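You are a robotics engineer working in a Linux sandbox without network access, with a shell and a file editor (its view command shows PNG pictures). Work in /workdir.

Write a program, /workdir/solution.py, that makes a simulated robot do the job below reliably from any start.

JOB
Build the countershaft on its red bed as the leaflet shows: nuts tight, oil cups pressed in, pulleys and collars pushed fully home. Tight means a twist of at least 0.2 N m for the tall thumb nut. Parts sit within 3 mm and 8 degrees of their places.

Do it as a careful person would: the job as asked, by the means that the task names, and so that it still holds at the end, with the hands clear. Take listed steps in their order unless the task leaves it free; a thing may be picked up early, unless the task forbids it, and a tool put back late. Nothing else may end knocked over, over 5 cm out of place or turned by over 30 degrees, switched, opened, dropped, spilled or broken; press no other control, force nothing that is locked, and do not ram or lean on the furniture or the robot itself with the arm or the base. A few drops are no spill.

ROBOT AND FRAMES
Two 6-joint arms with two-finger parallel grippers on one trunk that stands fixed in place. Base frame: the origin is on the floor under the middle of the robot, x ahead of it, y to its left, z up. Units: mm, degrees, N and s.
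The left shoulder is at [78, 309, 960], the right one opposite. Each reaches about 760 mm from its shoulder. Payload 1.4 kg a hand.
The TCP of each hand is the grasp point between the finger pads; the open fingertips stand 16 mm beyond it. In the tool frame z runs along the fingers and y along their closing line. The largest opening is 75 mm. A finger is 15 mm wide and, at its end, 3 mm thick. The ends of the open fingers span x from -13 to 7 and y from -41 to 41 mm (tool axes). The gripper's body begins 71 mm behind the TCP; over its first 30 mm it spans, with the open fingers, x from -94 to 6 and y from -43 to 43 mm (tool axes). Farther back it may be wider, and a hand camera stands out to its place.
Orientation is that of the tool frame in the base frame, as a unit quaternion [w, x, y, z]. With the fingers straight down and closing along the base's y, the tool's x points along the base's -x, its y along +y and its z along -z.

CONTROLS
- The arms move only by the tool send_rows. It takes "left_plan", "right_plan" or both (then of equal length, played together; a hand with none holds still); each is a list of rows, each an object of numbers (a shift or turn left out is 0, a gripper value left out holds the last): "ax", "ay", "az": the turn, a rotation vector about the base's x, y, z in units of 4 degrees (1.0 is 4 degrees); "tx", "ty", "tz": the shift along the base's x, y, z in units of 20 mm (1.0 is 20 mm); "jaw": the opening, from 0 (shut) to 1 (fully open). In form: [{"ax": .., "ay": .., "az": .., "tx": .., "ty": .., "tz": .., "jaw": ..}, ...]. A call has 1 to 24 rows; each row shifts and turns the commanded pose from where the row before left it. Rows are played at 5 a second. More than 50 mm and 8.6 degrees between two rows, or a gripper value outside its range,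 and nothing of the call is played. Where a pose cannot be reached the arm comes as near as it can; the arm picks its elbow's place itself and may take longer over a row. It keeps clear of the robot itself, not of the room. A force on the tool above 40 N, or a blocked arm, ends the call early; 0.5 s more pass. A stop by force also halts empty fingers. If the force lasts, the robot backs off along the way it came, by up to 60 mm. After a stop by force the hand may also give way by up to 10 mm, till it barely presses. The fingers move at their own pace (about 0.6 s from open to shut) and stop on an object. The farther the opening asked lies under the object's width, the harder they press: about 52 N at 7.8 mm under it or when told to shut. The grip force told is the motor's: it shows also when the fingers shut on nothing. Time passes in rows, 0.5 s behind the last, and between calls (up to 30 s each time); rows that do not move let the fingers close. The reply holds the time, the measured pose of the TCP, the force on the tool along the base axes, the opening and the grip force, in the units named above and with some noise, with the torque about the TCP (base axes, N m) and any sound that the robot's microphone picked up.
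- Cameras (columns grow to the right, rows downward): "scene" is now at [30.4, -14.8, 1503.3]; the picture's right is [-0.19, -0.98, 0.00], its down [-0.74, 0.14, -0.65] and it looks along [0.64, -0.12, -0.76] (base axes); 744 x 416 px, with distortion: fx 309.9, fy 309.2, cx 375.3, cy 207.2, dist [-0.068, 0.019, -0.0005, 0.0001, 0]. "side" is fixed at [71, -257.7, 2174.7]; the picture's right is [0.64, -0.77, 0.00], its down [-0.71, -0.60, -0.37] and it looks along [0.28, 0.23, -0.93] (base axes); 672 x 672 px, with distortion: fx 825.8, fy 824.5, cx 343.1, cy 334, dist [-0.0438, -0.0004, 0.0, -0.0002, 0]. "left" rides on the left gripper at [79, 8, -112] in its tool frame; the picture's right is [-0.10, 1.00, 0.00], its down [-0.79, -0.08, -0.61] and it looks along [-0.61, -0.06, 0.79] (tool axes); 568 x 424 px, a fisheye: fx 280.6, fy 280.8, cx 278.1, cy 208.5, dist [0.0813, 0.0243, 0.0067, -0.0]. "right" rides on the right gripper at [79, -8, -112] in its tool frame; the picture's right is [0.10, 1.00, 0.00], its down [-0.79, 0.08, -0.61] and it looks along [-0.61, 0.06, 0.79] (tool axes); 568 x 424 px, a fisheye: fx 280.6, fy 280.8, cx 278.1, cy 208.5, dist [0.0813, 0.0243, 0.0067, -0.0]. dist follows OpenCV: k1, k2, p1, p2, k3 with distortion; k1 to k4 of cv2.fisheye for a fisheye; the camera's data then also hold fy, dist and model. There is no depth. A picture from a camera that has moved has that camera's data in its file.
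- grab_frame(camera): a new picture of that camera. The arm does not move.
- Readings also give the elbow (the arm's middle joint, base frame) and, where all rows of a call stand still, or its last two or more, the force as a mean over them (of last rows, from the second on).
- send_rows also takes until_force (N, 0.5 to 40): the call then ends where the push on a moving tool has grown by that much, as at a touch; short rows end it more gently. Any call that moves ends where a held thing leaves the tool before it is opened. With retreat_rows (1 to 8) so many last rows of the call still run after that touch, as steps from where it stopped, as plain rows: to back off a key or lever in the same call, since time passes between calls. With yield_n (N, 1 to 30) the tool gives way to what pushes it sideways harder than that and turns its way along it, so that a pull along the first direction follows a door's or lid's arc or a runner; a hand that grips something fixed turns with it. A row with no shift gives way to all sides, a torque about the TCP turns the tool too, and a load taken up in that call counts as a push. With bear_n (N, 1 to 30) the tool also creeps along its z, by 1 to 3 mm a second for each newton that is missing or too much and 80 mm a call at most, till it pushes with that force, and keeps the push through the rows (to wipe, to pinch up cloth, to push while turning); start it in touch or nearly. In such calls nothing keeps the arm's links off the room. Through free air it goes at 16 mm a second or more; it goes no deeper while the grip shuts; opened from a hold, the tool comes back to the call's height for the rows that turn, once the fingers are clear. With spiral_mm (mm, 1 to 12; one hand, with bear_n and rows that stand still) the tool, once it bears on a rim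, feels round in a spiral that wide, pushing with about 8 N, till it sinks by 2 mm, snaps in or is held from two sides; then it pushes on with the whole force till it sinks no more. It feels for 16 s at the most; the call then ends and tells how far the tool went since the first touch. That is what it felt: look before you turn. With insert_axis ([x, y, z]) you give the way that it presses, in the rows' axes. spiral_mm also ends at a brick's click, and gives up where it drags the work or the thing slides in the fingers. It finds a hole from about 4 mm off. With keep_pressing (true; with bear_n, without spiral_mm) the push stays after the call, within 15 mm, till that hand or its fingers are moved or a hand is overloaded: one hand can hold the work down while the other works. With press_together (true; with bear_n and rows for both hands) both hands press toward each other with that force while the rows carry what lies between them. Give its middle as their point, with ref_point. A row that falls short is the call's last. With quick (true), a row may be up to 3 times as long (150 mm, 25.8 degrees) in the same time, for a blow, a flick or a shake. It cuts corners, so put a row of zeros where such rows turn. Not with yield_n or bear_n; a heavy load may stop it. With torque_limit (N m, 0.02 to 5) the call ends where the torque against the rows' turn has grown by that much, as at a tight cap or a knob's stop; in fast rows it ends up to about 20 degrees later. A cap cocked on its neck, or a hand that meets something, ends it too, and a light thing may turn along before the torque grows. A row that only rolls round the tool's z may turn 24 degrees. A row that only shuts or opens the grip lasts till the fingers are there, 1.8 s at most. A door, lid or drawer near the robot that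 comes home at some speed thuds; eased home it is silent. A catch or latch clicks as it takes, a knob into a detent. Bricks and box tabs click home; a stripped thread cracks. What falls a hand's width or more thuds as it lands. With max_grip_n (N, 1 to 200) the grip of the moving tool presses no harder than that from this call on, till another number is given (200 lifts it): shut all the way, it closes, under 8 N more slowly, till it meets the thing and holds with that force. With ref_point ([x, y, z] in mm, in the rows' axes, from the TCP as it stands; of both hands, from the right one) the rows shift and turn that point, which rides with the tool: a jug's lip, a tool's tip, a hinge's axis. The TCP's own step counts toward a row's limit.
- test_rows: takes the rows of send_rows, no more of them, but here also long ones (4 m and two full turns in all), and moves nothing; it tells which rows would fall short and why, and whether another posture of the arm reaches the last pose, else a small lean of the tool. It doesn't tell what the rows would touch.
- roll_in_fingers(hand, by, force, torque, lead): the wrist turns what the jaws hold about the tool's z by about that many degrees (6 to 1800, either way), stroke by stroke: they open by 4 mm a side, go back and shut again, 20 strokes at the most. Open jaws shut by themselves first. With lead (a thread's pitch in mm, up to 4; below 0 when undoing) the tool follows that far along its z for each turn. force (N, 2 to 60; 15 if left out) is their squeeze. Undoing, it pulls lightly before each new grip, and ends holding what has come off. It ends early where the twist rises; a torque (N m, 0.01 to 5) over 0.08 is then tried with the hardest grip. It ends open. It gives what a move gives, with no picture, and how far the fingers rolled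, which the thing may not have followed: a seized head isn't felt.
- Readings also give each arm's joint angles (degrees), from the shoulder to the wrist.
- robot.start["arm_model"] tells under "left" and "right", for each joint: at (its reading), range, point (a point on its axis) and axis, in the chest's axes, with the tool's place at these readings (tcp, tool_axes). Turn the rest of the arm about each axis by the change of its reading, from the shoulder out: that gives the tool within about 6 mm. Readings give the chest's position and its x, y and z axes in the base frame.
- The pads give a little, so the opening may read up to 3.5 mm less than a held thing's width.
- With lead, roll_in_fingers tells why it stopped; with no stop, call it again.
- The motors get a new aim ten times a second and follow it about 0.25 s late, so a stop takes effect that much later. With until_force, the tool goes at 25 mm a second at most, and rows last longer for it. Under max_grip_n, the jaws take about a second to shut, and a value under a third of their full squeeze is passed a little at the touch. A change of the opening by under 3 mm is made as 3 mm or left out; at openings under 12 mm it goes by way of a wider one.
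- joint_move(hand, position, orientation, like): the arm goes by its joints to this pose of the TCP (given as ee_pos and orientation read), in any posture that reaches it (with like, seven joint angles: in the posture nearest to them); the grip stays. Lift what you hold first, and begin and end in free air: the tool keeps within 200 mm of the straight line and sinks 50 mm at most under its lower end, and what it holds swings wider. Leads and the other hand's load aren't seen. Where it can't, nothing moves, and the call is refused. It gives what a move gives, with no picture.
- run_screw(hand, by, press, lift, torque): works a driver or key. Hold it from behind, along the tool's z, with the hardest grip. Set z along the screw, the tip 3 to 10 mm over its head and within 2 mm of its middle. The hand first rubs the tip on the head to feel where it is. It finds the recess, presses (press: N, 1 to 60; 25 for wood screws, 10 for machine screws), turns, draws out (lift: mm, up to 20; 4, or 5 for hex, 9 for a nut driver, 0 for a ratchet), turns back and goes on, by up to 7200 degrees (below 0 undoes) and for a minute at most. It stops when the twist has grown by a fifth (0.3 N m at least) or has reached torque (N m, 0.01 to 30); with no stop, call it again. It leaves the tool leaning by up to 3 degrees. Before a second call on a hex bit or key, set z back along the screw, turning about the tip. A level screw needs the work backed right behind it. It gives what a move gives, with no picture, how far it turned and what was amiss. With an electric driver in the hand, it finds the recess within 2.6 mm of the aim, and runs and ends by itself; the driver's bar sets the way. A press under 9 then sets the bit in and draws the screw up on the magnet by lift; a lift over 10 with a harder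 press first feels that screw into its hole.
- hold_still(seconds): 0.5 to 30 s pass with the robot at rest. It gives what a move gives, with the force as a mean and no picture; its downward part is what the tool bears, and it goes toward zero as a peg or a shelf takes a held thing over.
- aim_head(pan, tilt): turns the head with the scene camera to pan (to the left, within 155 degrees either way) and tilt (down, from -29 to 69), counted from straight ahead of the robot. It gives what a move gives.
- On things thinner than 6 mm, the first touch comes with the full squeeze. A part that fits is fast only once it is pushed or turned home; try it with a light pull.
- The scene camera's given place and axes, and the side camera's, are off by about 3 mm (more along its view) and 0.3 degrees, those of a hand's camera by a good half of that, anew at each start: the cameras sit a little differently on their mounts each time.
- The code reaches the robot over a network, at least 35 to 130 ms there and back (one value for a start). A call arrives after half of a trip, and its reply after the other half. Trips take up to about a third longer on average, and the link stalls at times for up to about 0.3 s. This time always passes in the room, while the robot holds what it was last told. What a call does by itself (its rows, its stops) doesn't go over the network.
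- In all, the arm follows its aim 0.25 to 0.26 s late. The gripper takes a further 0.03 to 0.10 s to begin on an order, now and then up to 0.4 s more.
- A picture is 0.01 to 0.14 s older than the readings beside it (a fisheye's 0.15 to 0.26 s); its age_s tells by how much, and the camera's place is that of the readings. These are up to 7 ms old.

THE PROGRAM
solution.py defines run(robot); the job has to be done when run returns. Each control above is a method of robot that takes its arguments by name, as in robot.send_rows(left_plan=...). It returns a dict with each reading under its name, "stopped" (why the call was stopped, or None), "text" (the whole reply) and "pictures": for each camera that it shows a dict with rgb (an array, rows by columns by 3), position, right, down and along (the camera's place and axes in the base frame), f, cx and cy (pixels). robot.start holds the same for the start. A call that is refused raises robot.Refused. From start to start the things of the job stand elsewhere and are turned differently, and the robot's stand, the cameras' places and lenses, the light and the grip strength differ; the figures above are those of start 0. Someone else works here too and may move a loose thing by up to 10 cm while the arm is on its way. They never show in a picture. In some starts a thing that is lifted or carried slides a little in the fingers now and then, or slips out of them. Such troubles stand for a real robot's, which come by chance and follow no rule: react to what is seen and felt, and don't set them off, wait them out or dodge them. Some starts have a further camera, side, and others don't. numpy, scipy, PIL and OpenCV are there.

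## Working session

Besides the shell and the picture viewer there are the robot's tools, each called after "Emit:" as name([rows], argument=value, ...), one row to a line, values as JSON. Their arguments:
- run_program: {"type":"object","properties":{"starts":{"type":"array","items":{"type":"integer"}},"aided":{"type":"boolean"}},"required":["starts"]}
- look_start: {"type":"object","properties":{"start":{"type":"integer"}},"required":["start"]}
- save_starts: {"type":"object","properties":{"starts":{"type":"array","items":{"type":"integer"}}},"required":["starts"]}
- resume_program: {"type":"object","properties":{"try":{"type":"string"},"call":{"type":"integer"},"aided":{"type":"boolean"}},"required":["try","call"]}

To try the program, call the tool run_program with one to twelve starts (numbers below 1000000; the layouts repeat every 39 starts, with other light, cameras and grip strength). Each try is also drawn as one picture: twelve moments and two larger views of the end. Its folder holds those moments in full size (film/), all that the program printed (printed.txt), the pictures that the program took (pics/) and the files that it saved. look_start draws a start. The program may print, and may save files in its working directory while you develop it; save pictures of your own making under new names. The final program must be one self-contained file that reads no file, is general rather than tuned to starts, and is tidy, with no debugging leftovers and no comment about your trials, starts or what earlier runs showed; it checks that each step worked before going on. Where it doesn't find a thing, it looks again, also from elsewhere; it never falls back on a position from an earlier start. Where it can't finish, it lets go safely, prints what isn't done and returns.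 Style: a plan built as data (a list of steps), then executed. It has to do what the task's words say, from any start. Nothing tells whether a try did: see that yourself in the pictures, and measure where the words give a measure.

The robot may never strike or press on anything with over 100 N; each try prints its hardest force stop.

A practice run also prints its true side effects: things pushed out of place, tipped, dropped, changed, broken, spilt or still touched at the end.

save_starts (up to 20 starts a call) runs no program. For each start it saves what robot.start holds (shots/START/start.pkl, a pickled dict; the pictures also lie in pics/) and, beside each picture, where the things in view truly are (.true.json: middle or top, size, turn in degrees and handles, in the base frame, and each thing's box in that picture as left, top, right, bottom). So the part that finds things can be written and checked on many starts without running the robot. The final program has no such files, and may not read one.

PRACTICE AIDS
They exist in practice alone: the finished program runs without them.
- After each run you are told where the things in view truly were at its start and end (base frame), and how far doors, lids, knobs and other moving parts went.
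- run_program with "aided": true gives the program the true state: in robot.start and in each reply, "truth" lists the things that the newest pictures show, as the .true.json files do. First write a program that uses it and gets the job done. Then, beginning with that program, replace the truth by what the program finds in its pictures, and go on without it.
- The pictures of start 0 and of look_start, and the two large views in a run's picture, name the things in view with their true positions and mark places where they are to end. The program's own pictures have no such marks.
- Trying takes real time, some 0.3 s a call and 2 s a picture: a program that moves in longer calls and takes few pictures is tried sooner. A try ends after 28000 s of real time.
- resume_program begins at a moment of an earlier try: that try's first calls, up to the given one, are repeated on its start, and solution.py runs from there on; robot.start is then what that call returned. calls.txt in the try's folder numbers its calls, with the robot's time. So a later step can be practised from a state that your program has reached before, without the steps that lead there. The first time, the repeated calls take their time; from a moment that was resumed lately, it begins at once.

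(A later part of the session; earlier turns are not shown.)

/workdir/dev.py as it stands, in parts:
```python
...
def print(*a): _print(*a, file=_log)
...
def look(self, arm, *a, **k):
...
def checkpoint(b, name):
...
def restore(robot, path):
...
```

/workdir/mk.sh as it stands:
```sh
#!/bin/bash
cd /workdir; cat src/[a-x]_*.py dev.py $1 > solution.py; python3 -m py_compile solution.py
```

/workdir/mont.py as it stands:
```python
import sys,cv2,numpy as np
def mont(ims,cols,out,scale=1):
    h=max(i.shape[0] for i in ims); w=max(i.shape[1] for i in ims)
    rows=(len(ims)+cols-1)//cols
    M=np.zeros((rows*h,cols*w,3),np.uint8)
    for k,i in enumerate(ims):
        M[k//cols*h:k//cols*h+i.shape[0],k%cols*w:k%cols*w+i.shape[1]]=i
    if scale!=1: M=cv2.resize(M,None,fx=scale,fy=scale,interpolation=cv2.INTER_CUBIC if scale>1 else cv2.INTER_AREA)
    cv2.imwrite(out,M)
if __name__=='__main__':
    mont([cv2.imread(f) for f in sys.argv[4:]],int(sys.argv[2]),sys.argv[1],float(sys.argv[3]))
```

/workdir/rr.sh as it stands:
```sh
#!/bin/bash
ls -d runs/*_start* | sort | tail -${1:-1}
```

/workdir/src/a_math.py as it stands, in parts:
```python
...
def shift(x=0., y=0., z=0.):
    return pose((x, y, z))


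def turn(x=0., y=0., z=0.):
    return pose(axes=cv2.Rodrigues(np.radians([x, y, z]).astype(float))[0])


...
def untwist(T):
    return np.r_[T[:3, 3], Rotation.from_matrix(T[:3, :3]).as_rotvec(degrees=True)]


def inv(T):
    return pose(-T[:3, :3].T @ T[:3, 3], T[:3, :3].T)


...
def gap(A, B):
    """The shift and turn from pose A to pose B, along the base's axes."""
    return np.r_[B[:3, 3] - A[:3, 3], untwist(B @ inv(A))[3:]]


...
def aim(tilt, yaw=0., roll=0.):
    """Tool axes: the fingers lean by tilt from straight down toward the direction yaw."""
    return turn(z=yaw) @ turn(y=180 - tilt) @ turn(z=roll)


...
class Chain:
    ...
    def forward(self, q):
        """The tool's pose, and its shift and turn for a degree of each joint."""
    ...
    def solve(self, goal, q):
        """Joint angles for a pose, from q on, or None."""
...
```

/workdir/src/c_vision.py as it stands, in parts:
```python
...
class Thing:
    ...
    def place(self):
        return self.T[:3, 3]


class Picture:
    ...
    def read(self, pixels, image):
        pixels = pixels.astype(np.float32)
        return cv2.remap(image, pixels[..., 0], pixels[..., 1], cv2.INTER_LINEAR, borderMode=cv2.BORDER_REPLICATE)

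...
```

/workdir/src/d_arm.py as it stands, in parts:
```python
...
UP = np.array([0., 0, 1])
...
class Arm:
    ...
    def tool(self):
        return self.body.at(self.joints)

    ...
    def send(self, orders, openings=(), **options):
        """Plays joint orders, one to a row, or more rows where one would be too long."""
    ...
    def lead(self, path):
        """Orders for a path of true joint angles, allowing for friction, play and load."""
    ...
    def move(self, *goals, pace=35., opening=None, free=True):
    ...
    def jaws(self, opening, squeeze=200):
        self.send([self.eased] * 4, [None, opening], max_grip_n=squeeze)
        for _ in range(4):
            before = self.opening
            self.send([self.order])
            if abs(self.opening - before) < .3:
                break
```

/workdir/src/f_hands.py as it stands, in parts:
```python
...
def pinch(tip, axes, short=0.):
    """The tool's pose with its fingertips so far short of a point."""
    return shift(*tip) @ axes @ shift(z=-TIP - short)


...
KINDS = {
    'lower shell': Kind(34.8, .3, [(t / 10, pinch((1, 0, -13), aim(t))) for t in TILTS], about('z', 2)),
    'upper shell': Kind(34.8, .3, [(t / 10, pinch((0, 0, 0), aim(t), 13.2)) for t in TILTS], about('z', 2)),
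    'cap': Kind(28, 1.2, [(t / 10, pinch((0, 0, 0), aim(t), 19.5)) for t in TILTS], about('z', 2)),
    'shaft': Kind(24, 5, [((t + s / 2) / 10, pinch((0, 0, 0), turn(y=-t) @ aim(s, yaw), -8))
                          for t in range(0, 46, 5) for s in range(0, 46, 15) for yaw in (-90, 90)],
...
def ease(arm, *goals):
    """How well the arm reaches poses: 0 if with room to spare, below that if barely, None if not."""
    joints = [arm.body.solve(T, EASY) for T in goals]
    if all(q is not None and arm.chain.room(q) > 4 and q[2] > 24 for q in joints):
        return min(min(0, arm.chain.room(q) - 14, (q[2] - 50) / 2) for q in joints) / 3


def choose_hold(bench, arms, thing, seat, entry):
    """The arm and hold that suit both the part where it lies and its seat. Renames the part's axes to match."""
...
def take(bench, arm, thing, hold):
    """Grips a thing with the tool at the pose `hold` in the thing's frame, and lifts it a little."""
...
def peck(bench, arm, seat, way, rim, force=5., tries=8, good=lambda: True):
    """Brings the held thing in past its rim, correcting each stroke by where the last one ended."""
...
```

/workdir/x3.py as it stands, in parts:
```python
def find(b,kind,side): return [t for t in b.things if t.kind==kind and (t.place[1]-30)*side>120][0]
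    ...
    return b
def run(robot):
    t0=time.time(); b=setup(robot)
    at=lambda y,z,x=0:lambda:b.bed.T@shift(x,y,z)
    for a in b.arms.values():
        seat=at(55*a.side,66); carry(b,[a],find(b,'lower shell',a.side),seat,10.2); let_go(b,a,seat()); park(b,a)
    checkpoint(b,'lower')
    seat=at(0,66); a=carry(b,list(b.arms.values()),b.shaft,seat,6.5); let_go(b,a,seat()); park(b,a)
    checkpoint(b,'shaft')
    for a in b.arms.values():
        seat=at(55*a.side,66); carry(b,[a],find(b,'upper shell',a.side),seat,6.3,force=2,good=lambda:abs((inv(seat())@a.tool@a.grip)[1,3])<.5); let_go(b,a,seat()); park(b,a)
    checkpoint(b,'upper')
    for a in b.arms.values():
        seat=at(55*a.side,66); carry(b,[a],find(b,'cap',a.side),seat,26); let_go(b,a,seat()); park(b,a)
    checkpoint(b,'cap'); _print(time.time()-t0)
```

```bash
cd /workdir && for s in 0 1 2; do echo "--- $s"; grep -v "look\|lag\|opening\|CHECK" runs/015_start$s/log.txt | cut -c1-130; done; grep -h look runs/015_start*/log.txt | awk '{print $5}' | sort | uniq -c | head -8
```

```text
--- 0
== lower shell left score 8.8 z [ 0.53  0.   -0.85] y [-0.  1.  0.] clear 6.0 3.0
  take lower shell True [ 0.4  0.6  0.5  0.2 -0.  -0. ] c 20
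  landed 8.3 [-1.01 -0.4   0.  ]
  peck 0 -0.4 [ 0.46 -0.28  0.  ] part [ 0.47 -0.27 -0.38 -0.22 -0.14  0.61]
  placed lower shell 0.74 [-0.23 -0.04 -0.16 -0.2   0.93 -0.07]
== lower shell right score 8.9 z [ 0.48 -0.   -0.87] y [ 0.  1. -0.] clear 6.0 3.0
  take lower shell True [-0.2  1.  -0.5  0.   0.3 -0.3] c 46
  landed 4.0 [-1.52 -0.63  0.  ]
  peck 0 -0.0 [-0.32 -0.5   0.  ] part [-0.31 -0.51 -0.    0.1   0.37  0.23]
  placed lower shell 0.7 [ 0.02 -0.13 -0.2   0.09  2.49 -0.22]
== shaft right score 8.8 z [ 0.09  0.71 -0.7 ] y [-0.98 -0.05 -0.17] clear 6.0 6.0
  take shaft True [ 0.2  0.6 -0.1 -0.  -0.1  0.1] c 68
  landed 2.6 [ 1.03 -2.5   0.  ]
  peck 0 -0.2 [ 0.   -1.32  0.  ] part [ 0.04 -1.32 -0.23 -0.16  0.06  0.03]
  placed shaft 0.63 [-0.09 -0.58 -0.99 -0.    0.   -0.06]
== upper shell left score 6.8 z [ 0.53  0.   -0.85] y [-0.  1.  0.] clear 6.0 1.0
  take upper shell True [-0.1 -0.2  0.3 -0.   0.1  0. ] c 89
  landed 2.8 [-0.4   0.82  0.  ]
  peck 0 1.0 [-0.62  0.92  0.  ] part [-0.64  0.91  1.05  0.09 -0.09 -0.03]
  landed 2.7 [-0.56 -0.73  0.  ]
  peck 1 -0.3 [-0.32 -0.68  0.  ] part [-0.3  -0.69 -0.25  0.14  0.07  0.02]
  landed 1.4 [ 0.02 -0.1   0.  ]
  peck 2 -0.3 [-0.21  0.5   0.  ] part [-0.22  0.5  -0.25  0.26  0.06  0.04]
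  placed upper shell 0.74 [-0.34  0.86  0.21 -0.17 -2.15 -0.11]
== upper shell right score 7.0 z [ 0.48 -0.   -0.87] y [ 0.  1. -0.] clear 6.0 1.0
  take upper shell True [-0.1 -0.5 -0.9 -0.   0.1  0.1] c 118
  landed 0.3 [-0.52 -1.34  0.  ]
  peck 0 0.4 [-0.41 -0.79  0.  ] part [-0.38 -0.8   0.4  -0.3  -0.05  0.45]
  landed 0.8 [-0.22 -0.16  0.  ]
  peck 1 0.3 [-0.52 -0.39  0.  ] part [-0.51 -0.41  0.35 -0.12  0.22  0.35]
  placed upper shell 0.72 [-0.43  0.05  0.15 -0.11 -0.79 -0.07]
== cap left score 6.4 z [ 0.53 -0.   -0.85] y [ 0.  1. -0.] clear 6.0 0.8
  take cap True [-0.4 -0.2 -0.8  0.   0.2  0.1] c 145
  landed 22.5 [ 0.91 -0.55  0.  ]
  peck 0 4.5 [-0.3  -0.01  0.  ] part [-0.3  -0.01  4.5   0.05  0.61  0.13]
  placed cap 0.71 [-0.25  0.32 -0.4  -0.06 -0.23  0.16]
== cap right score -1.0 z [ 0.62 -0.   -0.79] y [0. 1. 0.] clear 0.8 0.6
  take cap False [-0.5  2.8 -0.5  0.3 -0.   0.3] c 174
  landed 21.2 [0.58 0.45 0.  ]
  peck 0 5.7 [0.76 0.12 0.  ] part [0.76 0.14 5.67 0.43 0.29 0.3 ]
  placed cap 0.66 [-0.11 -0.24  0.08 -0.15 -0.32 -0.55]
--- 1
== lower shell left score 7.3 z [ 0.73 -0.   -0.68] y [0. 1. 0.] clear 5.0 3.0
  take lower shell True [-1.  -0.5 -0.5 -0.2 -0.1 -0.2] c 20
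  landed 6.1 [-0.88 -0.26  0.  ]
  peck 0 -1.5 [-0.45  0.08  0.  ] part [-0.39  0.24 -1.5  -0.79  0.51  0.17]
  placed lower shell 0.72 [-0.13  0.37 -0.27 -0.85 -7.   -0.4 ]
== lower shell right score 7.0 z [ 0.77  0.   -0.64] y [-0.  1. -0.] clear 4.7 3.0
  take lower shell True [ 0.4 -0.8 -0.4 -0.4  0.2 -0.1] c 41
  landed 5.9 [-0.52 -1.86  0.  ]
  peck 0 0.7 [-1.73 -2.04  0.  ] part [-2.36 -1.28  0.72  0.08  0.8   0.15]
  placed lower shell 0.82 [-0.18 -0.13 -0.3  -0.07 -3.72  0.08]
== shaft right score 8.0 z [ 0.5  -0.04 -0.87] y [-0.86  0.08 -0.5 ] clear 5.2 6.0
  take shaft True [ 0.7  0.7 -0.8 -0.6  0.1  0.3] c 60
  landed 3.3 [-2.11 -1.24  0.  ]
  peck 0 -0.5 [-0.04 -0.83  0.  ] part [-0.35 -0.76 -0.52  0.08 -0.07 -0.08]
  placed shaft 0.78 [ 0.25 -1.11 -1.29 -0.3  -0.   -0.31]
== upper shell left score 5.3 z [ 0.69 -0.   -0.72] y [ 0.01  1.   -0.  ] clear 5.8 1.0
  take upper shell True [ 1.  -0.5  0.6  0.  -0.4  0.6] c 80
  landed 3.4 [-0.79 -0.78  0.  ]
  peck 0 0.6 [-0.72 -0.11  0.  ] part [-0.71  0.16  0.62  0.04 -0.08 -0.02]
  placed upper shell 0.76 [-0.23  0.07 -0.4   0.   -2.84 -0.66]
== upper shell right score 5.3 z [ 0.73  0.   -0.68] y [-0.  1.  0.] clear 5.1 1.0
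  take upper shell True [ 0.   0.9 -0.4 -0.1 -0.   0.4] c 101
  landed 6.5 [ 0.53 -0.57  0.  ]
  peck 0 6.1 [ 0.4  -0.27  0.  ] part [ 0.27 -0.39  6.06 -0.16 -0.49  0.06]
  landed 6.9 [ 0.54 -0.55  0.  ]
  peck 1 6.0 [ 0.33 -0.65  0.  ] part [ 0.08 -0.72  5.95  0.1  -0.52  0.1 ]
  landed 6.0 [ 0.03 -0.3   0.  ]
  peck 2 5.8 [ 0.23 -0.34  0.  ] part [ 0.09 -0.4   5.83 -0.06 -0.49  0.  ]
  landed 6.2 [ 0.4  -1.16  0.  ]
  peck 3 5.8 [ 0.07 -1.04  0.  ] part [-0.31 -1.    5.76  0.02 -0.36  0.12]
  landed 6.3 [ 0.26 -0.65  0.  ]
  peck 4 5.7 [ 0.04 -0.41  0.  ] part [-0.11 -0.4   5.72 -0.08 -0.19 -0.05]
  landed 7.1 [0.47 0.57 0.  ]
  peck 5 6.4 [ 0.56 -0.16  0.  ] part [ 0.46 -0.35  6.41 -0.1  -0.25  0.06]
  landed 6.8 [0.05 0.69 0.  ]
  peck 6 6.3 [0.31 0.03 0.  ] part [ 0.3  -0.08  6.29 -0.14 -0.31  0.06]
  landed 6.9 [-2.54  1.35  0.  ]
  peck 7 6.4 [-2.6   0.55  0.  ] part [-2.23  1.45  6.36 -0.08  0.08  0.21]
--- 2
== lower shell left score 8.0 z [ 0.62  0.   -0.79] y [-0.  1.  0.] clear 5.8 3.0
  take lower shell True [ 0.4  1.3  0.2  0.2 -0.   0.4] c 20
  landed 8.8 [ 0.15 -0.8   0.  ]
  peck 0 8.6 [ 0.09 -1.86  0.  ] part [-0.09 -1.86  8.59  0.35 -0.66  0.15]
  landed 9.8 [-0.25  1.15  0.  ]
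  peck 1 8.7 [-0.12  0.87  0.  ] part [-0.03  0.88  8.65  0.33 -0.74  0.18]
  landed 9.0 [ 0.42 -0.83  0.  ]
  peck 2 8.8 [-0.12 -0.67  0.  ] part [-0.19 -0.65  8.79 -0.13 -0.46 -0.11]
  landed 9.0 [ 0.21 -0.05  0.  ]
  peck 3 8.8 [-0.14  0.32  0.  ] part [-0.11  0.33  8.8   0.24 -0.48  0.12]
  landed 6.1 [-1.6   2.06  0.  ]
  peck 4 -0.0 [-0.57  2.96  0.  ] part [-0.28  3.   -0.    0.65  0.32  0.4 ]
  placed lower shell 0.82 [-0.11 -0.13 -0.23 -0.15  1.    0.09]
== lower shell right score 7.9 z [ 0.66  0.   -0.75] y [-0.  1.  0.] clear 5.5 3.0
  take lower shell True [-0.   0.4  0.7  0.2  0.1 -0.1] c 63
  landed 7.0 [-0.23 -1.39  0.  ]
  peck 0 0.3 [-1.13  0.05  0.  ] part [-1.12  0.16  0.34  0.22  0.56  0.18]
  placed lower shell 0.72 [-0.08  0.02 -0.02 -0.09  1.44 -0.15]
== shaft left score 7.8 z [ 0.37 -0.65 -0.66] y [0.92 0.18 0.34] clear 5.5 5.4
  take shaft True [-0.6  1.2 -0.9  0.1  0.2 -0.1] c 83
  landed 2.8 [-2.39  1.61  0.  ]
  peck 0 0.1 [-0.76  2.29  0.  ] part [-0.53  2.35  0.15  0.25 -0.19  0.19]
  placed shaft 0.74 [-0.41  0.56 -0.78 -0.08 -0.   -0.23]
== upper shell left score 5.9 z [ 0.66 -0.   -0.75] y [0. 1. 0.] clear 6.0 1.0
  take upper shell False [-0.5  1.3  0.9 -0.1  0.1  0.4] c 112
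  landed 9.0 [ 1.17 -0.34  0.  ]
  peck 0 0.2 [-0.89  1.06  0.  ] part [-0.78  1.14  0.18  0.33 -0.    0.38]
  landed 0.8 [-0.66 -0.56  0.  ]
  peck 1 0.2 [-0.54 -0.08  0.  ] part [-0.55 -0.03  0.25  0.42  0.23  0.14]
  placed upper shell 0.73 [-0.38  0.3  -0.38  0.38 -0.62 -0.21]
== upper shell right score 5.9 z [ 0.66  0.   -0.75] y [-0.  1. -0.] clear 6.0 1.0
  take upper shell True [ 0.5 -0.8  0.7 -0.2 -0.   0.1] c 137
  landed 5.1 [-1.02 -1.57  0.  ]
  peck 0 1.1 [-2.48 -1.77  0.  ] part [-2.64 -1.52  1.1  -0.32  0.36  0.12]
  landed 8.6 [ 2.27 -0.07  0.  ]
  peck 1 8.2 [1.74 0.61 0.  ] part [ 1.79  0.44  8.23 -0.24 -0.25  0.12]
  landed 5.0 [-0.93 -0.26  0.  ]
  peck 2 1.1 [-2.37  0.02  0.  ] part [-2.35  0.25  1.15 -0.26  0.48  0.35]
  placed upper shell 0.63 [ 0.28 -0.36  1.52 -0.14  0.69 -0.52]
== cap left score 5.9 z [ 0.62 -0.   -0.79] y [ 0.  1. -0.] clear 6.0 1.0
  take cap True [-0.8  0.9 -0.3  0.2  0.1 -0. ] c 168
  landed 19.4 [-1.06  0.53  0.  ]
  peck 0 3.0 [-1.08  0.5   0.  ] part [-1.02  0.6   3.01  0.45  0.76  0.19]
  placed cap 0.72 [-0.06  0.48  0.06 -0.21 -0.52 -0.01]
== cap right score 4.9 z [ 0.66 -0.   -0.75] y [0. 1. 0.] clear 6.0 0.5
  take cap True [ 0.   0.  -0.5 -0.   0.3  0.1] c 187
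  landed 20.1 [-1.05 -1.21  0.  ]
  peck 0 4.8 [-0.91 -0.35  0.  ] part [-0.94 -0.26  4.83  0.27  0.73  0.5 ]
  placed cap 0.77 [ 0.13 -0.54 -0.05 -0.03 -0.55 -0.28]
      1 m0.62
      1 m0.65
      3 m0.66
      1 m0.67
      4 m0.68
     16 m0.69
     15 m0.70
     12 m0.71
```

```bash
cd /workdir && grep CHECK runs/015_start*/log.txt && python3 - <<'E'
s=open('x3.py').read()
open('xc.py','w').write(s[:s.index('def run(robot)')])
E
sed -i 's/dev.py \$1/dev.py xc.py $1/' mk.sh
cat > x5.py <<'E'
def sweep(a,N):
    best=None
    for t in range(24,58,3):
        ok=[th for th in range(-120,121,5) if (lambda e: e is not None and e>-2.5)(ease(a,N@turn(z=th)@pinch((3,0,19.5),aim(t))))]
        if ok and (best is None or min(ok[-1]-ok[0],100)-t>best[0]): best=(min(ok[-1]-ok[0],100)-t,t,ok[0],ok[-1])
    _,t,lo,hi=best; mid=(lo+hi)/2; h=min(hi-mid,50); return t,mid-h,mid+h
def run(robot):
    t0=time.time(); b=restore(robot,'/workdir/runs/015_start0/cap.ck'); a=b.arms['left']
    p=find(b,'nut',1); stud=lambda z:b.bed.T@shift(-30,55,z)
    t,lo,hi=sweep(a,stud(85)); print(t,lo,hi)
    KINDS['nut'].holds=[(0,turn(z=hi)@pinch((3,0,19.5),aim(t)))]
    a,hold=choose_hold(b,[a],p,stud(85),(0,0,20)); take(b,a,p,hold)
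    try: peck(b,a,lambda:stud(86),-UP,6,force=4,tries=3)
    except Trouble as e: print(e)
    checkpoint(b,'nut0')
    def where(): return untwist(inv(stud(0))@a.tool@a.grip)
    def arc_(z,A,B,force):
        N=stud(z); n=int(abs(A-B)/7.5)+1
        goals=[N@turn(z=th)@pinch((3,0,19.5),aim(t)) for th in np.linspace(A,B,n+1)[1:]]
        path=[a.joints]
        for g in goals: path.append(a.body.solve(g,path[-1]))
        o=a.lead(path); o=[x+np.degrees(a.body.forward(q)[1][2])*-force/1000/a.STIFFNESS for x,q in zip(o,path[1:])]
        a.send(o+o[-1:]*2)
        print('  arc',A,B,'off',untwist(inv(N@turn(z=B))@a.tool@inv(pinch((3,0,19.5),aim(t)))),'lag',a.order-a.q,a.reply['left_torque'],a.opening)
    z=where()[2]; a.load=0
    arc_(z,hi,lo,4); p.slack=np.array([.5,.5,.5,1,1,0]); b.look(a); print('nut at',where()); z=where()[2]
    a.jaws(36); p.T=a.tool@a.grip; a.held=None; b.things.append(p); p.slack=np.array([.5,.5,1,1,1,0])
    for k in range(6):
        arc_(z,lo,hi,0); b.look(a); w=untwist(inv(stud(0))@p.T); print('nut at',w,p.match); z=w[2]
        a.jaws(0,15); arc_(z,hi,lo,2); a.jaws(36)
    checkpoint(b,'nut1')
E
./mk.sh x5.py
```

```text
runs/015_start0/log.txt:CHECKPOINT lower call 61 clock 74.3
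runs/015_start0/log.txt:CHECKPOINT shaft call 83 clock 109.9
runs/015_start0/log.txt:CHECKPOINT upper call 138 clock 180.5
runs/015_start0/log.txt:CHECKPOINT cap call 189 clock 242.7
runs/015_start1/log.txt:CHECKPOINT lower call 56 clock 72.3
runs/015_start1/log.txt:CHECKPOINT shaft call 76 clock 109.9
runs/015_start2/log.txt:CHECKPOINT lower call 78 clock 104.1
runs/015_start2/log.txt:CHECKPOINT shaft call 98 clock 136.3
runs/015_start2/log.txt:CHECKPOINT upper call 162 clock 217.6
runs/015_start2/log.txt:CHECKPOINT cap call 202 clock 268.4
```

Emit:
resume_program(try="015_start0", call=189, aided=true)

```text
start 0: the program ran to its end; ended at 349 s after 61 calls; force stops 0; side effects: none; picture: runs/016_start0/film.png
truly, at the start (base frame, mm): countershaft bed middle [587.0, 4.0, 786.0], turned -92.0 degrees; bearing shell middle [465.0, 212.0, 765.0], turned -90.0 degrees; bearing shell middle [530.0, 212.0, 761.0], turned -90.0 degrees; bearing cap middle [615.0, 212.0, 765.0], turned -90.0 degrees; bearing shell middle [465.0, -152.0, 765.0], turned -90.0 degrees; bearing shell middle [530.0, -152.0, 761.0], turned -90.0 degrees; bearing cap middle [615.0, -152.0, 765.0], turned -90.0 degrees; stepped countershaft middle [479.0, 27.0, 774.0], turned -87.0 degrees; brass spacer ring middle [465.0, 348.0, 765.0], turned -90.0 degrees; vee pulley middle [551.0, 348.0, 781.0], turned -90.0 degrees; black stop collar middle [636.0, 348.0, 767.0], turned -90.0 degrees; flanged belt pulley middle [499.0, -288.0, 779.0], turned -90.0 degrees; black stop collar middle [600.0, -288.0, 767.0], turned -90.0 degrees; tall thumb nut middle [465.0, 280.0, 766.0], turned -90.0 degrees; tall thumb nut middle [530.0, 280.0, 766.0], turned -90.0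 degrees; oil cup middle [615.0, 280.0, 769.0], turned -90.0 degrees
truly, at the end (base frame, mm): countershaft bed middle [587.0, 4.0, 786.0], turned -91.0 degrees; bearing shell middle [589.0, 60.0, 797.0], turned -91.0 degrees; bearing shell middle [587.0, 60.0, 814.0], turned -91.0 degrees; bearing cap middle [588.0, 59.0, 819.0], turned -91.0 degrees; bearing shell middle [586.0, -50.0, 797.0], turned -91.0 degrees; bearing shell middle [585.0, -50.0, 814.0], turned -92.0 degrees; bearing cap middle [586.0, -51.0, 819.0], turned -92.0 degrees; stepped countershaft middle [587.0, 5.0, 805.0], turned -91.0 degrees; brass spacer ring middle [465.0, 348.0, 765.0], turned -90.0 degrees; vee pulley middle [551.0, 348.0, 781.0], turned -90.0 degrees; black stop collar middle [636.0, 348.0, 767.0], turned -90.0 degrees; flanged belt pulley middle [499.0, -288.0, 779.0], turned -90.0 degrees; black stop collar middle [600.0, -288.0, 767.0], turned -90.0 degrees; tall thumb nut middle [558.0, 60.0, 838.0], turned -68.0 degrees; tall thumb nut middle [530.0, 280.0, 766.0], turned -90.0 degrees; oil cup middle [615.0, 280.0, 769.0], turned -90.0 degrees
```

```bash
cd /workdir && R=$(./rr.sh); cut -c1-190 $R/log.txt; head -3 $R/calls.txt; tail -2 $R/calls.txt; L=$(ls -t $R/o*.jpg); python3 mont.py v/a.jpg 2 0.5 $(echo $L | cut -d' ' -f1,4,7,8)
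```

```text
30 -72.5 27.5
== nut left score 9.1 z [ 0.44  0.23 -0.87] y [-0.46  0.89  0.  ] clear 6.0 6.0
  look 59 c191 l m0.78 d [ 0.1 -0.1  1.2 -0.  -0.1 -0. ] p 1.0
  look 60 c193 l m0.78 d [ 0.2 -0.3 -0.1 -0.1 -0.  -0.1] p 1.0
  take nut True [-0.6  0.   0.7 -0.   0.  -0. ] c 194
  look 61 c197 l m0.77 d [-0.1 -0.2  0.2  0.   0.  -0. ] p 1.0
  opening 23.1 51.6 hold off [ 0.6  0.6 -0.6 -0.   0.   0.1]
  lag [ 0.2  -1.   -0.71  0.33  0.14  0.23] pull [ 1.   -1.   -1.    1.    0.46  0.71] [-0.   -0.28 -0.19 -0.39  0.13 -0.  ] [-0.4, -0.3, -1.3]
  look 62 c199 l m0.78 d [-0.1  0.6  0.1 -0.1 -0.  -0. ] p 1.0 held 0.65 [-0.1  0.1  0.2  0.1  0.1 -0. ]
  look 63 c201 l m0.73 d [ 0.3  0.7 -0.2  0.1 -0.   0.1] p 1.0 held 0.77 [-0.   0.   0.1  0.   0.1 -0. ]
  landed 7.9 [ 0.82 -0.87  0.  ]
  look 64 c204 l m0.73 d [ 0.4 -1.1 -0.5 -0.  -0.  -0. ] p 1.0 held 0.63 [-0.   0.1  0.1 -0.  -0.   0. ]
  peck 0 -0.7 [0.18 0.32 0.  ] part [ 0.17  0.33 -0.65  0.11 -0.32  0.16]
CHECKPOINT nut0 call 204 clock 262.7
  arc 27.5 -72.5 off [ 0.1   0.68 -0.45  0.26 -0.24  0.28] lag [-0.23  2.8  -1.24  2.77  0.16 -0.64] [-0.05, 0.12, 0.04] 23.1
  look 65 c206 l m0.67 d [-0.1 -1.3 -0.3  0.2  0.1  0. ] p -1.0 held 0.6 [-0.  -0.3  0.2  0.2  0.1 -0.1]
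nut at [  0.14  -0.79  84.62   0.06   0.23 -99.74]
  arc -72.5 27.5 off [-0.14  1.82  2.13  0.17 -0.13 -0.15] lag [ 0.31  1.42 -1.63  0.67  0.3   0.68] [0.0, -0.03, -0.02] 36.0
  look 66 c210 l m0.72 d [-0.   0.4 -0.1 -0.1  0.   0.1] p 1.0
nut at [ -0.22  -0.1   85.06   0.06  -0.14 -99.85] 0.6533866214958074
  arc 27.5 -72.5 off [ 0.48  0.04  1.33  0.31 -0.39  0.13] lag [-0.27  2.35 -1.85  2.21 -0.03 -0.55] [-0.07, 0.0, -0.02] 23.7
  arc -72.5 27.5 off [ 0.04  0.67  1.89 -0.38 -0.04 -0.16] lag [ 0.4   1.81 -2.44  1.49  0.69  0.65] [0.04, 0.02, 0.0] 36.3
  look 67 c217 l m0.72 d [-0.1 -0.1  0.1 -0.   0.  -0. ] p 1.0
nut at [ -0.31  -0.08  84.8    0.01  -0.1  -99.83] 0.7164881777569051
  arc 27.5 -72.5 off [ 0.21  0.27 -1.03  0.14 -0.37  0.09] lag [-0.2   2.02 -1.71  2.23  0.06 -0.47] [-0.01, 0.04, 0.02] 24.0
  arc -72.5 27.5 off [ 0.04  1.58  1.24 -0.36 -0.03 -0.08] lag [ 0.45  2.06 -3.05  1.83  0.68  0.62] [0.02, 0.01, -0.05] 35.7
  look 68 c224 l m0.71 d [-0.1 -0.1 -0.1  0.   0.  -0. ] p 1.0
nut at [ -0.6   -0.25  84.56   0.05  -0.   -99.88] 0.6450726804910041
  arc 27.5 -72.5 off [ 1.   -0.1   2.04  0.08 -0.39 -0.05] lag [-0.26  1.85 -0.71  1.32  0.12 -0.41] [-0.06, -0.1, 0.05] 23.7
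  arc -72.5 27.5 off [ 0.77  1.64  1.24  0.14 -0.29 -0.21] lag [ 0.34  1.42 -1.86  1.07  0.23  0.81] [0.03, 0.03, -0.04] 36.3
  look 69 c231 l m0.73 d [-0.3 -0.1  0.1 -0.  -0.  -0. ] p 1.0
nut at [ -0.67  -0.28  84.3   -0.09   0.06 -99.88] 0.7111586204309677
  arc 27.5 -72.5 off [ 1.98 -0.27  0.99  0.11 -0.46 -0.36] lag [-0.32  1.65 -0.56  1.35  0.21 -0.18] [-0.03, -0.05, 0.02] 23.7
  arc -72.5 27.5 off [ 0.83  0.79  0.79  0.07 -0.25  0.02] lag [ 0.31  1.02 -1.18  0.7   0.22  0.52] [-0.03, -0.02, -0.03] 36.3
  look 70 c238 l m0.72 d [ 0.3  0.2  0.  -0.  -0.   0. ] p 1.0
nut at [ -0.92  -0.36  84.03  -0.26   0.09 -99.87] 0.6966983522149512
  arc 27.5 -72.5 off [ 2.21  0.   -1.5   0.14 -0.67 -0.13] lag [-0.28  1.89 -1.63  2.45  0.27 -0.42] [0.01, -0.03, 0.04] 23.7
  arc -72.5 27.5 off [ 1.01  1.    1.52 -0.21 -0.17  0.06] lag [ 0.41  1.44 -1.84  1.13  0.44  0.51] [-0.04, 0.0, -0.03] 35.7
  look 71 c245 l m0.72 d [-0.1 -0.1  0.1  0.  -0.   0. ] p 1.0
nut at [ -1.06  -0.21  83.67  -0.3    0.41 -99.8 ] 0.7130047404926703
  arc 27.5 -72.5 off [ 1.44 -0.18 -1.14  0.28 -0.34 -0.01] lag [-0.36  2.03 -1.75  2.38 -0.04 -0.5 ] [-0.06, 0.04, 0.04] 23.7
CHECKPOINT nut1 call 250 clock 348.7
1 1.2 s joint_move
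2 3.6 s send_rows
3 3.6 s grab_frame
249 347.9 s send_rows
250 348.7 s send_rows
```

View /workdir/v/a.jpg

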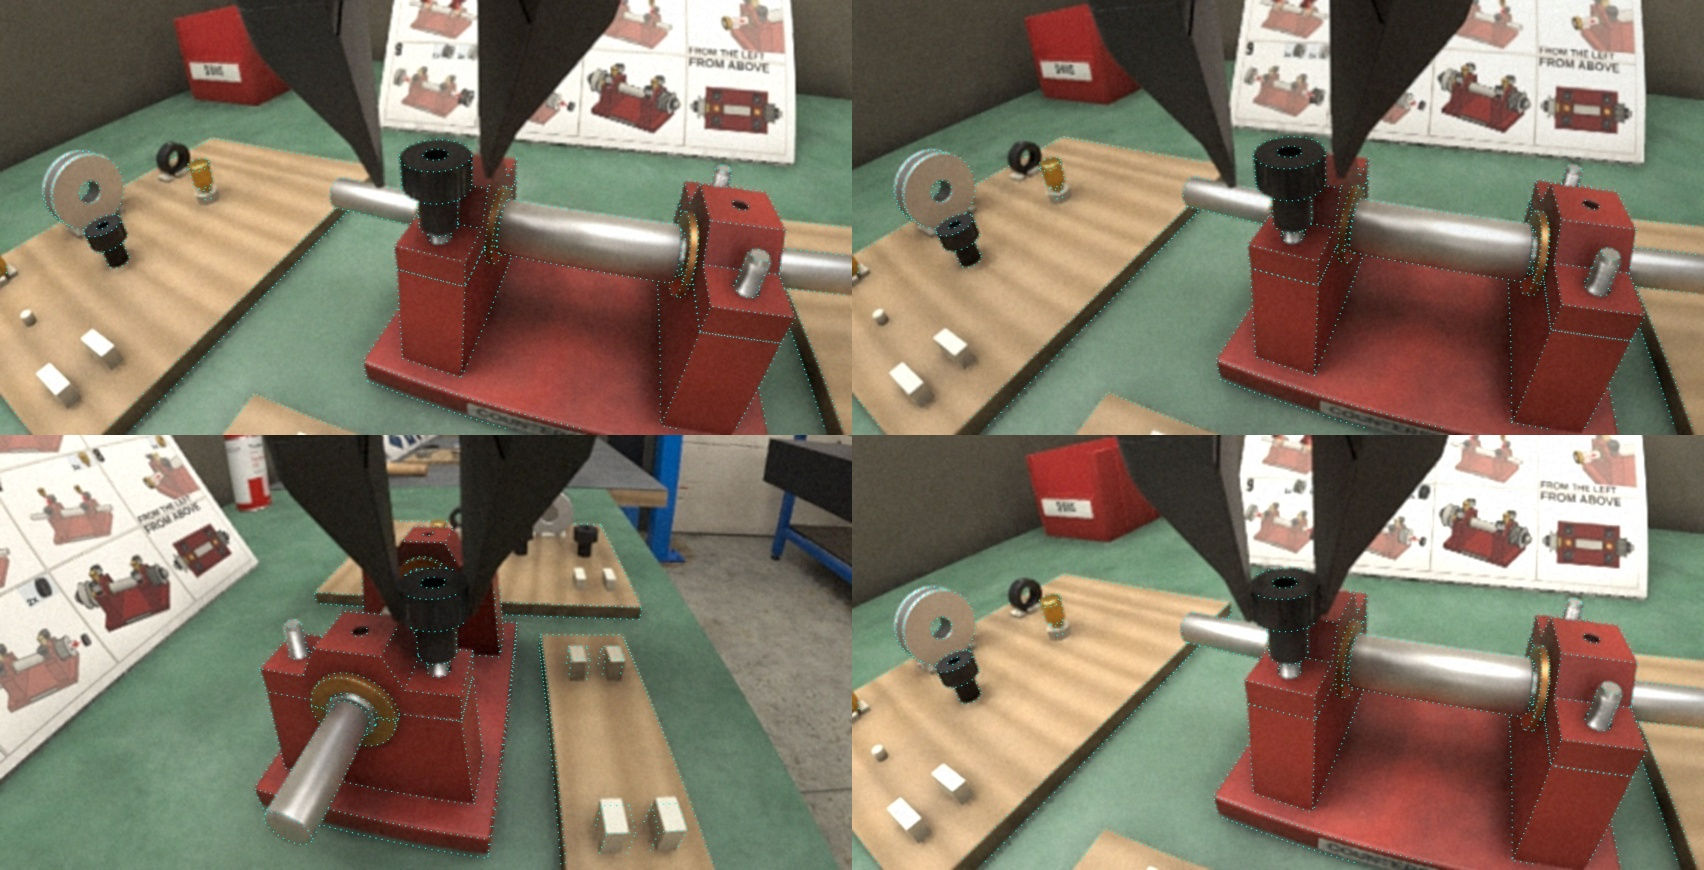

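```bash
cd /workdir && python3 - <<'E'
s=open('x5.py').read()
s=s[:s.index('def run(robot)')]+'''def run(robot):
    t0=time.time(); b=restore(robot,'/workdir/runs/016_start0/nut1.ck'); a=b.arms['left']
    stud=lambda z:b.bed.T@shift(-30,55,z); p=[t for t in b.things if t.kind=='nut' and t.place[2]>800][0]
    t,lo,hi=30,-72.5,27.5; p.T=stud(83.3); p.slack=np.array([.05,.05,1,0,0,0])
    def tq():
        T,J=a.body.forward(a.q); w=np.linalg.solve(np.vstack([np.degrees(J[:3])/1000,J[3:]]).T,(a.order-a.q)*a.STIFFNESS)
        return 'tz %.2f roll %.2f'%(w[5]+np.cross(T[:3,3]-stud(100)[:3,3],w[:3])[2]/1000,(a.order-a.q)[5]),w[:3],a.reply['left_torque'],a.reply['left_finger_force']
    def arc_(z,A,B,force,say=True):
        N=stud(z); n=int(abs(A-B)/7.5)+1
        goals=[N@turn(z=th)@pinch((3,0,19.5),aim(t)) for th in np.linspace(A,B,n+1)[1:]]
        path=[a.joints]
        for g in goals: path.append(a.body.solve(g,path[-1]))
        o=a.lead(path); o=[x+np.degrees(a.body.forward(q)[1][2])*-force/1000/a.STIFFNESS for x,q in zip(o,path[1:])]
        a.send(o+o[-1:]*2)
        if say: print('  arc',B,'off',untwist(inv(N@turn(z=B))@a.tool@inv(pinch((3,0,19.5),aim(t)))),*tq())
    z=83.3
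    for k in range(19):
        arc_(z,lo,hi,0,False); z-=.347
        if k%4==0 or k>12: b.look(a); w=untwist(inv(stud(0))@p.T); print('nut at',w[:3],p.match); z=w[2]
        a.jaws(0,10); arc_(z,hi,lo,0,k>10); a.jaws(36)
    arc_(z,lo,hi,0,False); b.look(a); print('nut at',untwist(inv(stud(0))@p.T)[:3])
    checkpoint(b,'nut2')
    a.jaws(0,200)
    for th in np.arange(hi,lo,-4.): arc_(z,th,th-4,0)
    a.jaws(36); b.look(a); print('nut at',untwist(inv(stud(0))@p.T)[:3])
'''
open('x5.py','w').write(s)
E
./mk.sh x5.py
```

```text
(no output)
```

Emit:
resume_program(try="016_start0", call=250)

```text
start 0: the program ran to its end; ended at 636 s after 156 calls; force stops 0; side effects: cs cap0 is still touched; picture: runs/017_start0/film.png
truly, at the start (base frame, mm): countershaft bed middle [587.0, 4.0, 786.0], turned -92.0 degrees; bearing shell middle [465.0, 212.0, 765.0], turned -90.0 degrees; bearing shell middle [530.0, 212.0, 761.0], turned -90.0 degrees; bearing cap middle [615.0, 212.0, 765.0], turned -90.0 degrees; bearing shell middle [465.0, -152.0, 765.0], turned -90.0 degrees; bearing shell middle [530.0, -152.0, 761.0], turned -90.0 degrees; bearing cap middle [615.0, -152.0, 765.0], turned -90.0 degrees; stepped countershaft middle [479.0, 27.0, 774.0], turned -87.0 degrees; brass spacer ring middle [465.0, 348.0, 765.0], turned -90.0 degrees; vee pulley middle [551.0, 348.0, 781.0], turned -90.0 degrees; black stop collar middle [636.0, 348.0, 767.0], turned -90.0 degrees; flanged belt pulley middle [499.0, -288.0, 779.0], turned -90.0 degrees; black stop collar middle [600.0, -288.0, 767.0], turned -90.0 degrees; tall thumb nut middle [465.0, 280.0, 766.0], turned -90.0 degrees; tall thumb nut middle [530.0, 280.0, 766.0],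 turned -90.0 degrees; oil cup middle [615.0, 280.0, 769.0], turned -90.0 degrees
truly, at the end (base frame, mm): countershaft bed middle [587.0, 4.0, 786.0], turned -91.0 degrees; bearing shell middle [590.0, 59.0, 797.0], turned -91.0 degrees; bearing shell middle [587.0, 59.0, 814.0], turned -92.0 degrees; bearing cap middle [589.0, 60.0, 819.0], turned -92.0 degrees; bearing shell middle [585.0, -50.0, 797.0], turned -91.0 degrees; bearing shell middle [586.0, -51.0, 814.0], turned -92.0 degrees; bearing cap middle [586.0, -51.0, 819.0], turned -92.0 degrees; stepped countershaft middle [587.0, 4.0, 805.0], turned -91.0 degrees; brass spacer ring middle [465.0, 348.0, 765.0], turned -90.0 degrees; vee pulley middle [551.0, 348.0, 781.0], turned -90.0 degrees; black stop collar middle [636.0, 348.0, 767.0], turned -90.0 degrees; flanged belt pulley middle [499.0, -288.0, 779.0], turned -90.0 degrees; black stop collar middle [600.0, -288.0, 767.0], turned -90.0 degrees; tall thumb nut middle [558.0, 60.0, 832.0], turned -110.0 degrees; tall thumb nut middle [530.0, 280.0, 766.0], turned -90.0 degrees; oil cup middle [615.0, 280.0, 769.0], turned -90.0 degrees
```

```bash
cd /workdir && R=$(./rr.sh); grep -v look $R/log.txt | cut -c1-170
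```

```text
nut at [ 0.    0.01 82.94] 0.6361719156914115
nut at [-0.02  0.09 81.56] 0.6543825244364577
nut at [-0.05  0.06 80.09] 0.6731599352879444
  arc -72.5 off [-0.43  0.02 -5.29 -0.04  0.04 -0.06] tz -3.25 roll -0.27 [ 40.   -11.77   8.94] [-0.01, 0.05, -0.01] 12.6
nut at [ 0.01  0.07 78.72] 0.7266731830475386
  arc -72.5 off [-1.49  0.16 -6.71  0.2   0.26  0.32] tz -5.15 roll -0.59 [ 63.81 -19.13  13.96] [0.02, 0.08, 0.01] 11.6
nut at [ 0.    0.04 78.36] 0.6958601366365077
  arc -72.5 off [ 1.54  0.09 -4.41  0.04 -0.48 -0.04] tz -4.05 roll -0.46 [ 49.65 -14.64  10.95] [-0.04, 0.08, 0.0] 13.9
nut at [ 0.06  0.03 78.07] 0.6982702469128103
  arc -72.5 off [-0.77  0.66 -1.76  0.19 -0.17  0.32] tz -4.50 roll -0.60 [ 55.07 -16.57  11.37] [0.0, 0.1, 0.06] 8.0
nut at [ 0.07  0.03 77.85] 0.7026837966269198
  arc -72.5 off [-9.05  0.58 -4.13  0.04  1.29  1.  ] tz -5.59 roll -0.64 [ 68.87 -21.33  13.89] [0.0, 0.04, 0.06] 10.0
nut at [ 0.06  0.07 77.84] 0.7184961530839579
  arc -72.5 off [-10.26   1.21  -6.35  -0.56   1.31   1.12] tz -3.57 roll -0.61 [ 42.6  -13.35   8.86] [-0.03, 0.09, 0.11] 9.4
nut at [-0.02  0.06 77.81] 0.6870505631245032
  arc -72.5 off [-9.52  0.31 -4.72 -0.54  1.39  1.05] tz -3.25 roll -0.66 [ 38.98 -12.05   7.72] [0.03, 0.04, 0.08] 10.3
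nut at [ 0.01  0.12 77.8 ] 0.6869399224156838
  arc -72.5 off [-6.55  0.1  -6.28 -0.23  1.28  0.87] tz -3.41 roll -0.76 [ 41.19 -12.34   8.65] [0.01, 0.03, 0.01] 8.0
nut at [-0.12  0.06 77.8 ]
CHECKPOINT nut2 call 376 clock 602.2
  arc 23.5 off [ 0.86  0.3  -2.84 -0.44 -0.4   1.28] tz 0.59 roll -1.65 [10.04 -6.69  4.95] [-0.22, 0.01, 0.14] 51.8
  arc 19.5 off [ 0.93 -0.08 -3.05 -0.68 -0.77  1.44] tz 1.67 roll -1.83 [ 26.68 -14.98   8.73] [-0.08, -0.05, 0.2] 52.2
  arc 15.5 off [ 1.25 -0.07 -2.99 -0.55 -0.67  1.6 ] tz 0.39 roll -1.95 [11.86 -5.51  5.31] [-0.07, -0.07, 0.24] 52.2
  arc 11.5 off [ 1.51 -0.18 -2.93 -0.41 -0.58  1.96] tz -0.75 roll -2.29 [-3.02  3.85  1.97] [-0.09, -0.01, 0.26] 51.8
  arc 7.5 off [ 1.09 -0.16 -3.01 -0.51 -0.82  1.74] tz 0.31 roll -2.07 [13.76 -6.1   5.73] [0.05, 0.01, 0.28] 51.8
  arc 3.5 off [ 1.01  0.13 -2.82 -0.48 -0.31  1.43] tz -0.45 roll -1.76 [-1.26  2.08  2.39] [-0.05, 0.01, 0.22] 52.5
  arc -0.5 off [ 0.83 -0.03 -2.8  -0.48 -0.64  1.53] tz -0.01 roll -1.86 [ 9.86 -3.8   4.8 ] [-0.05, 0.01, 0.24] 51.8
  arc -4.5 off [ 0.57  0.04 -2.66 -0.41 -0.19  1.64] tz -0.12 roll -1.98 [ 8.68 -3.12  5.88] [-0.08, 0.08, 0.25] 52.0
  arc -8.5 off [ 1.26 -0.08 -2.64 -0.55 -0.35  2.03] tz -0.64 roll -2.36 [-4.5   4.1   1.79] [-0.03, 0.02, 0.35] 51.9
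  arc -12.5 off [ 1.61 -0.16 -2.59 -0.62 -0.32  2.47] tz -0.78 roll -2.78 [-8.65  6.38  0.99] [-0.05, 0.04, 0.35] 52.0
  arc -16.5 off [ 1.04 -0.15 -2.49 -0.36 -0.36  1.88] tz -0.54 roll -2.20 [-2.61  3.2   2.48] [-0.07, -0.03, 0.25] 51.9
  arc -20.5 off [ 0.66 -0.13 -2.45 -0.33 -0.14  1.58] tz -0.41 roll -1.92 [ 6.27 -1.31  5.36] [-0.06, 0.05, 0.2] 51.5
  arc -24.5 off [ 0.68 -0.02 -2.39 -0.14 -0.09  1.28] tz -0.41 roll -1.60 [ 4.88 -0.57  5.06] [-0.08, 0.04, 0.15] 52.1
  arc -28.5 off [ 0.77 -0.07 -2.56 -0.46 -0.14  1.31] tz -0.44 roll -1.70 [ 6.05 -1.35  5.41] [-0.04, 0.04, 0.23] 52.1
  arc -32.5 off [ 1.11  0.03 -2.38 -0.22 -0.32  1.82] tz -0.70 roll -2.15 [11.72 -3.17  6.54] [0.01, 0.07, 0.32] 52.3
  arc -36.5 off [ 1.63  0.01 -2.43 -0.45 -0.5   1.95] tz -1.08 roll -2.36 [24.74 -8.73  4.89] [-0.01, 0.03, 0.3] 52.0
  arc -40.5 off [ 1.17  0.01 -2.45 -0.21 -0.43  1.93] tz -1.37 roll -2.31 [28.94 -9.94  5.63] [-0.11, 0.07, 0.26] 51.2
  arc -44.5 off [ 0.6   0.27 -2.8  -0.21 -0.23  1.28] tz -1.30 roll -1.65 [24.79 -8.36  4.85] [0.01, 0.05, 0.24] 52.1
  arc -48.5 off [ 0.51  0.18 -2.6  -0.29 -0.09  1.77] tz -1.46 roll -2.15 [22.96 -7.06  4.43] [-0.05, 0.1, 0.26] 51.8
  arc -52.5 off [ 0.84  0.28 -2.58 -0.2  -0.45  1.8 ] tz -2.36 roll -2.23 [ 37.5  -12.21   7.45] [-0.03, 0.15, 0.29] 51.9
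  arc -56.5 off [ 1.03  0.3  -2.2  -0.16 -0.41  2.06] tz -2.77 roll -2.52 [ 40.06 -12.48   7.96] [0.03, 0.13, 0.35] 51.7
  arc -60.5 off [ 0.76  0.31 -2.29 -0.19 -0.03  1.95] tz -2.31 roll -2.40 [29.34 -8.22  5.81] [0.07, 0.09, 0.27] 51.9
  arc -64.5 off [ 0.36  0.34 -2.2  -0.12 -0.24  1.76] tz -3.59 roll -2.22 [ 46.18 -13.83   9.32] [0.02, 0.13, 0.28] 52.2
  arc -68.5 off [ 0.41  0.45 -2.17  0.01 -0.08  1.29] tz -3.55 roll -1.74 [ 43.76 -12.68   8.94] [-0.04, 0.19, 0.14] 51.3
  arc -72.5 off [ 0.66  0.5  -2.15 -0.04 -0.17  0.98] tz -3.83 roll -1.45 [ 45.12 -12.87   9.45] [-0.02, 0.19, 0.14] 52.2
nut at [ 0.01 -0.09 77.96]
```

```bash
cd /workdir && python3 - <<'E'
s=open('x5.py').read()
s=s[:s.index('def run(robot)')]+'''def run(robot):
    t0=time.time(); b=restore(robot,'/workdir/runs/017_start0/nut2.ck'); a=b.arms['left']
    stud=lambda z:b.bed.T@shift(-30,55,z); t,lo,hi=30,-72.5,27.5
    print(a.lag)
    def yaw():
        r=b.robot.grab_frame(camera='left')['truth']; r=r['things'] if isinstance(r,dict) else r
        return [x['yaw'] for x in r if 'nut' in x['name'] and x['centre'][2]>800]
    H=lambda z,th:stud(z)@turn(z=th)@pinch((3,0,19.5),aim(t))
    def arc_(z,A,B,stops):
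        n=int(abs(A-B)/7.5)+1; goals=[H(z,th) for th in np.linspace(A,B,n+1)[1:]]
        path=[a.joints]
        for g in goals: path.append(a.body.solve(g,path[-1]))
        o=a.lead(path); i=0
        for j in stops or [n]:
            a.send(o[i:j]+o[j-1:j]); i=j
            print('  ',j,'off',gap(goals[j-1],a.tool)[:3].round(1),'dq',(a.joints-path[j]).round(1),'lag',(a.order-a.q).round(1),'q',a.q[1:4].round(1))
    print(yaw()); a.jaws(0,200)
    for th in np.arange(hi,hi-60,-6.): arc_(78,th,th-6,None); print(yaw(),a.reply['left_torque'])
    a.jaws(40); print(yaw()); a.move(shift(z=30)@a.tool,H(108,hi))
    for stops in (None,None,range(1,15),(5,10,14)):
        arc_(108,hi,lo,stops); arc_(108,lo,hi,stops); print()
'''
open('x5.py','w').write(s)
E
./mk.sh x5.py
```

```text
(no output)
```

Emit:
resume_program(try="017_start0", call=376, aided=true)

```text
start 0: the program ran to its end; ended at 673 s after 65 calls; force stops 0; side effects: none; picture: runs/018_start0/film.png
truly, at the start (base frame, mm): countershaft bed middle [587.0, 4.0, 786.0], turned -92.0 degrees; bearing shell middle [465.0, 212.0, 765.0], turned -90.0 degrees; bearing shell middle [530.0, 212.0, 761.0], turned -90.0 degrees; bearing cap middle [615.0, 212.0, 765.0], turned -90.0 degrees; bearing shell middle [465.0, -152.0, 765.0], turned -90.0 degrees; bearing shell middle [530.0, -152.0, 761.0], turned -90.0 degrees; bearing cap middle [615.0, -152.0, 765.0], turned -90.0 degrees; stepped countershaft middle [479.0, 27.0, 774.0], turned -87.0 degrees; brass spacer ring middle [465.0, 348.0, 765.0], turned -90.0 degrees; vee pulley middle [551.0, 348.0, 781.0], turned -90.0 degrees; black stop collar middle [636.0, 348.0, 767.0], turned -90.0 degrees; flanged belt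 pulley middle [499.0, -288.0, 779.0], turned -90.0 degrees; black stop collar middle [600.0, -288.0, 767.0], turned -90.0 degrees; tall thumb nut middle [465.0, 280.0, 766.0], turned -90.0 degrees; tall thumb nut middle [530.0, 280.0, 766.0], turned -90.0 degrees; oil cup middle [615.0, 280.0, 769.0], turned -90.0 degrees
truly, at the end (base frame, mm): countershaft bed middle [587.0, 4.0, 786.0], turned -91.0 degrees; bearing shell middle [590.0, 59.0, 797.0], turned -91.0 degrees; bearing shell middle [587.0, 59.0, 814.0], turned -92.0 degrees; bearing cap middle [589.0, 60.0, 819.0], turned -92.0 degrees; bearing shell middle [585.0, -50.0, 797.0], turned -91.0 degrees; bearing shell middle [586.0, -51.0, 814.0], turned -92.0 degrees; bearing cap middle [586.0, -51.0, 819.0], turned -92.0 degrees; stepped countershaft middle [587.0, 4.0, 805.0], turned -91.0 degrees; vee pulley middle [551.0, 348.0, 781.0], turned -90.0 degrees; black stop collar middle [636.0, 348.0, 767.0], turned -90.0 degrees; flanged belt pulley middle [499.0, -288.0, 779.0], turned -90.0 degrees; black stop collar middle [600.0, -288.0, 767.0], turned -90.0 degrees; tall thumb nut middle [558.0, 60.0, 832.0], turned -110.0 degrees; tall thumb nut middle [530.0, 280.0, 766.0], turned -90.0 degrees; oil cup middle [615.0, 280.0, 769.0], turned -90.0 degrees; tall thumb nut middle [465.0, -220.0, 766.0], turned -90.0 degrees
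```

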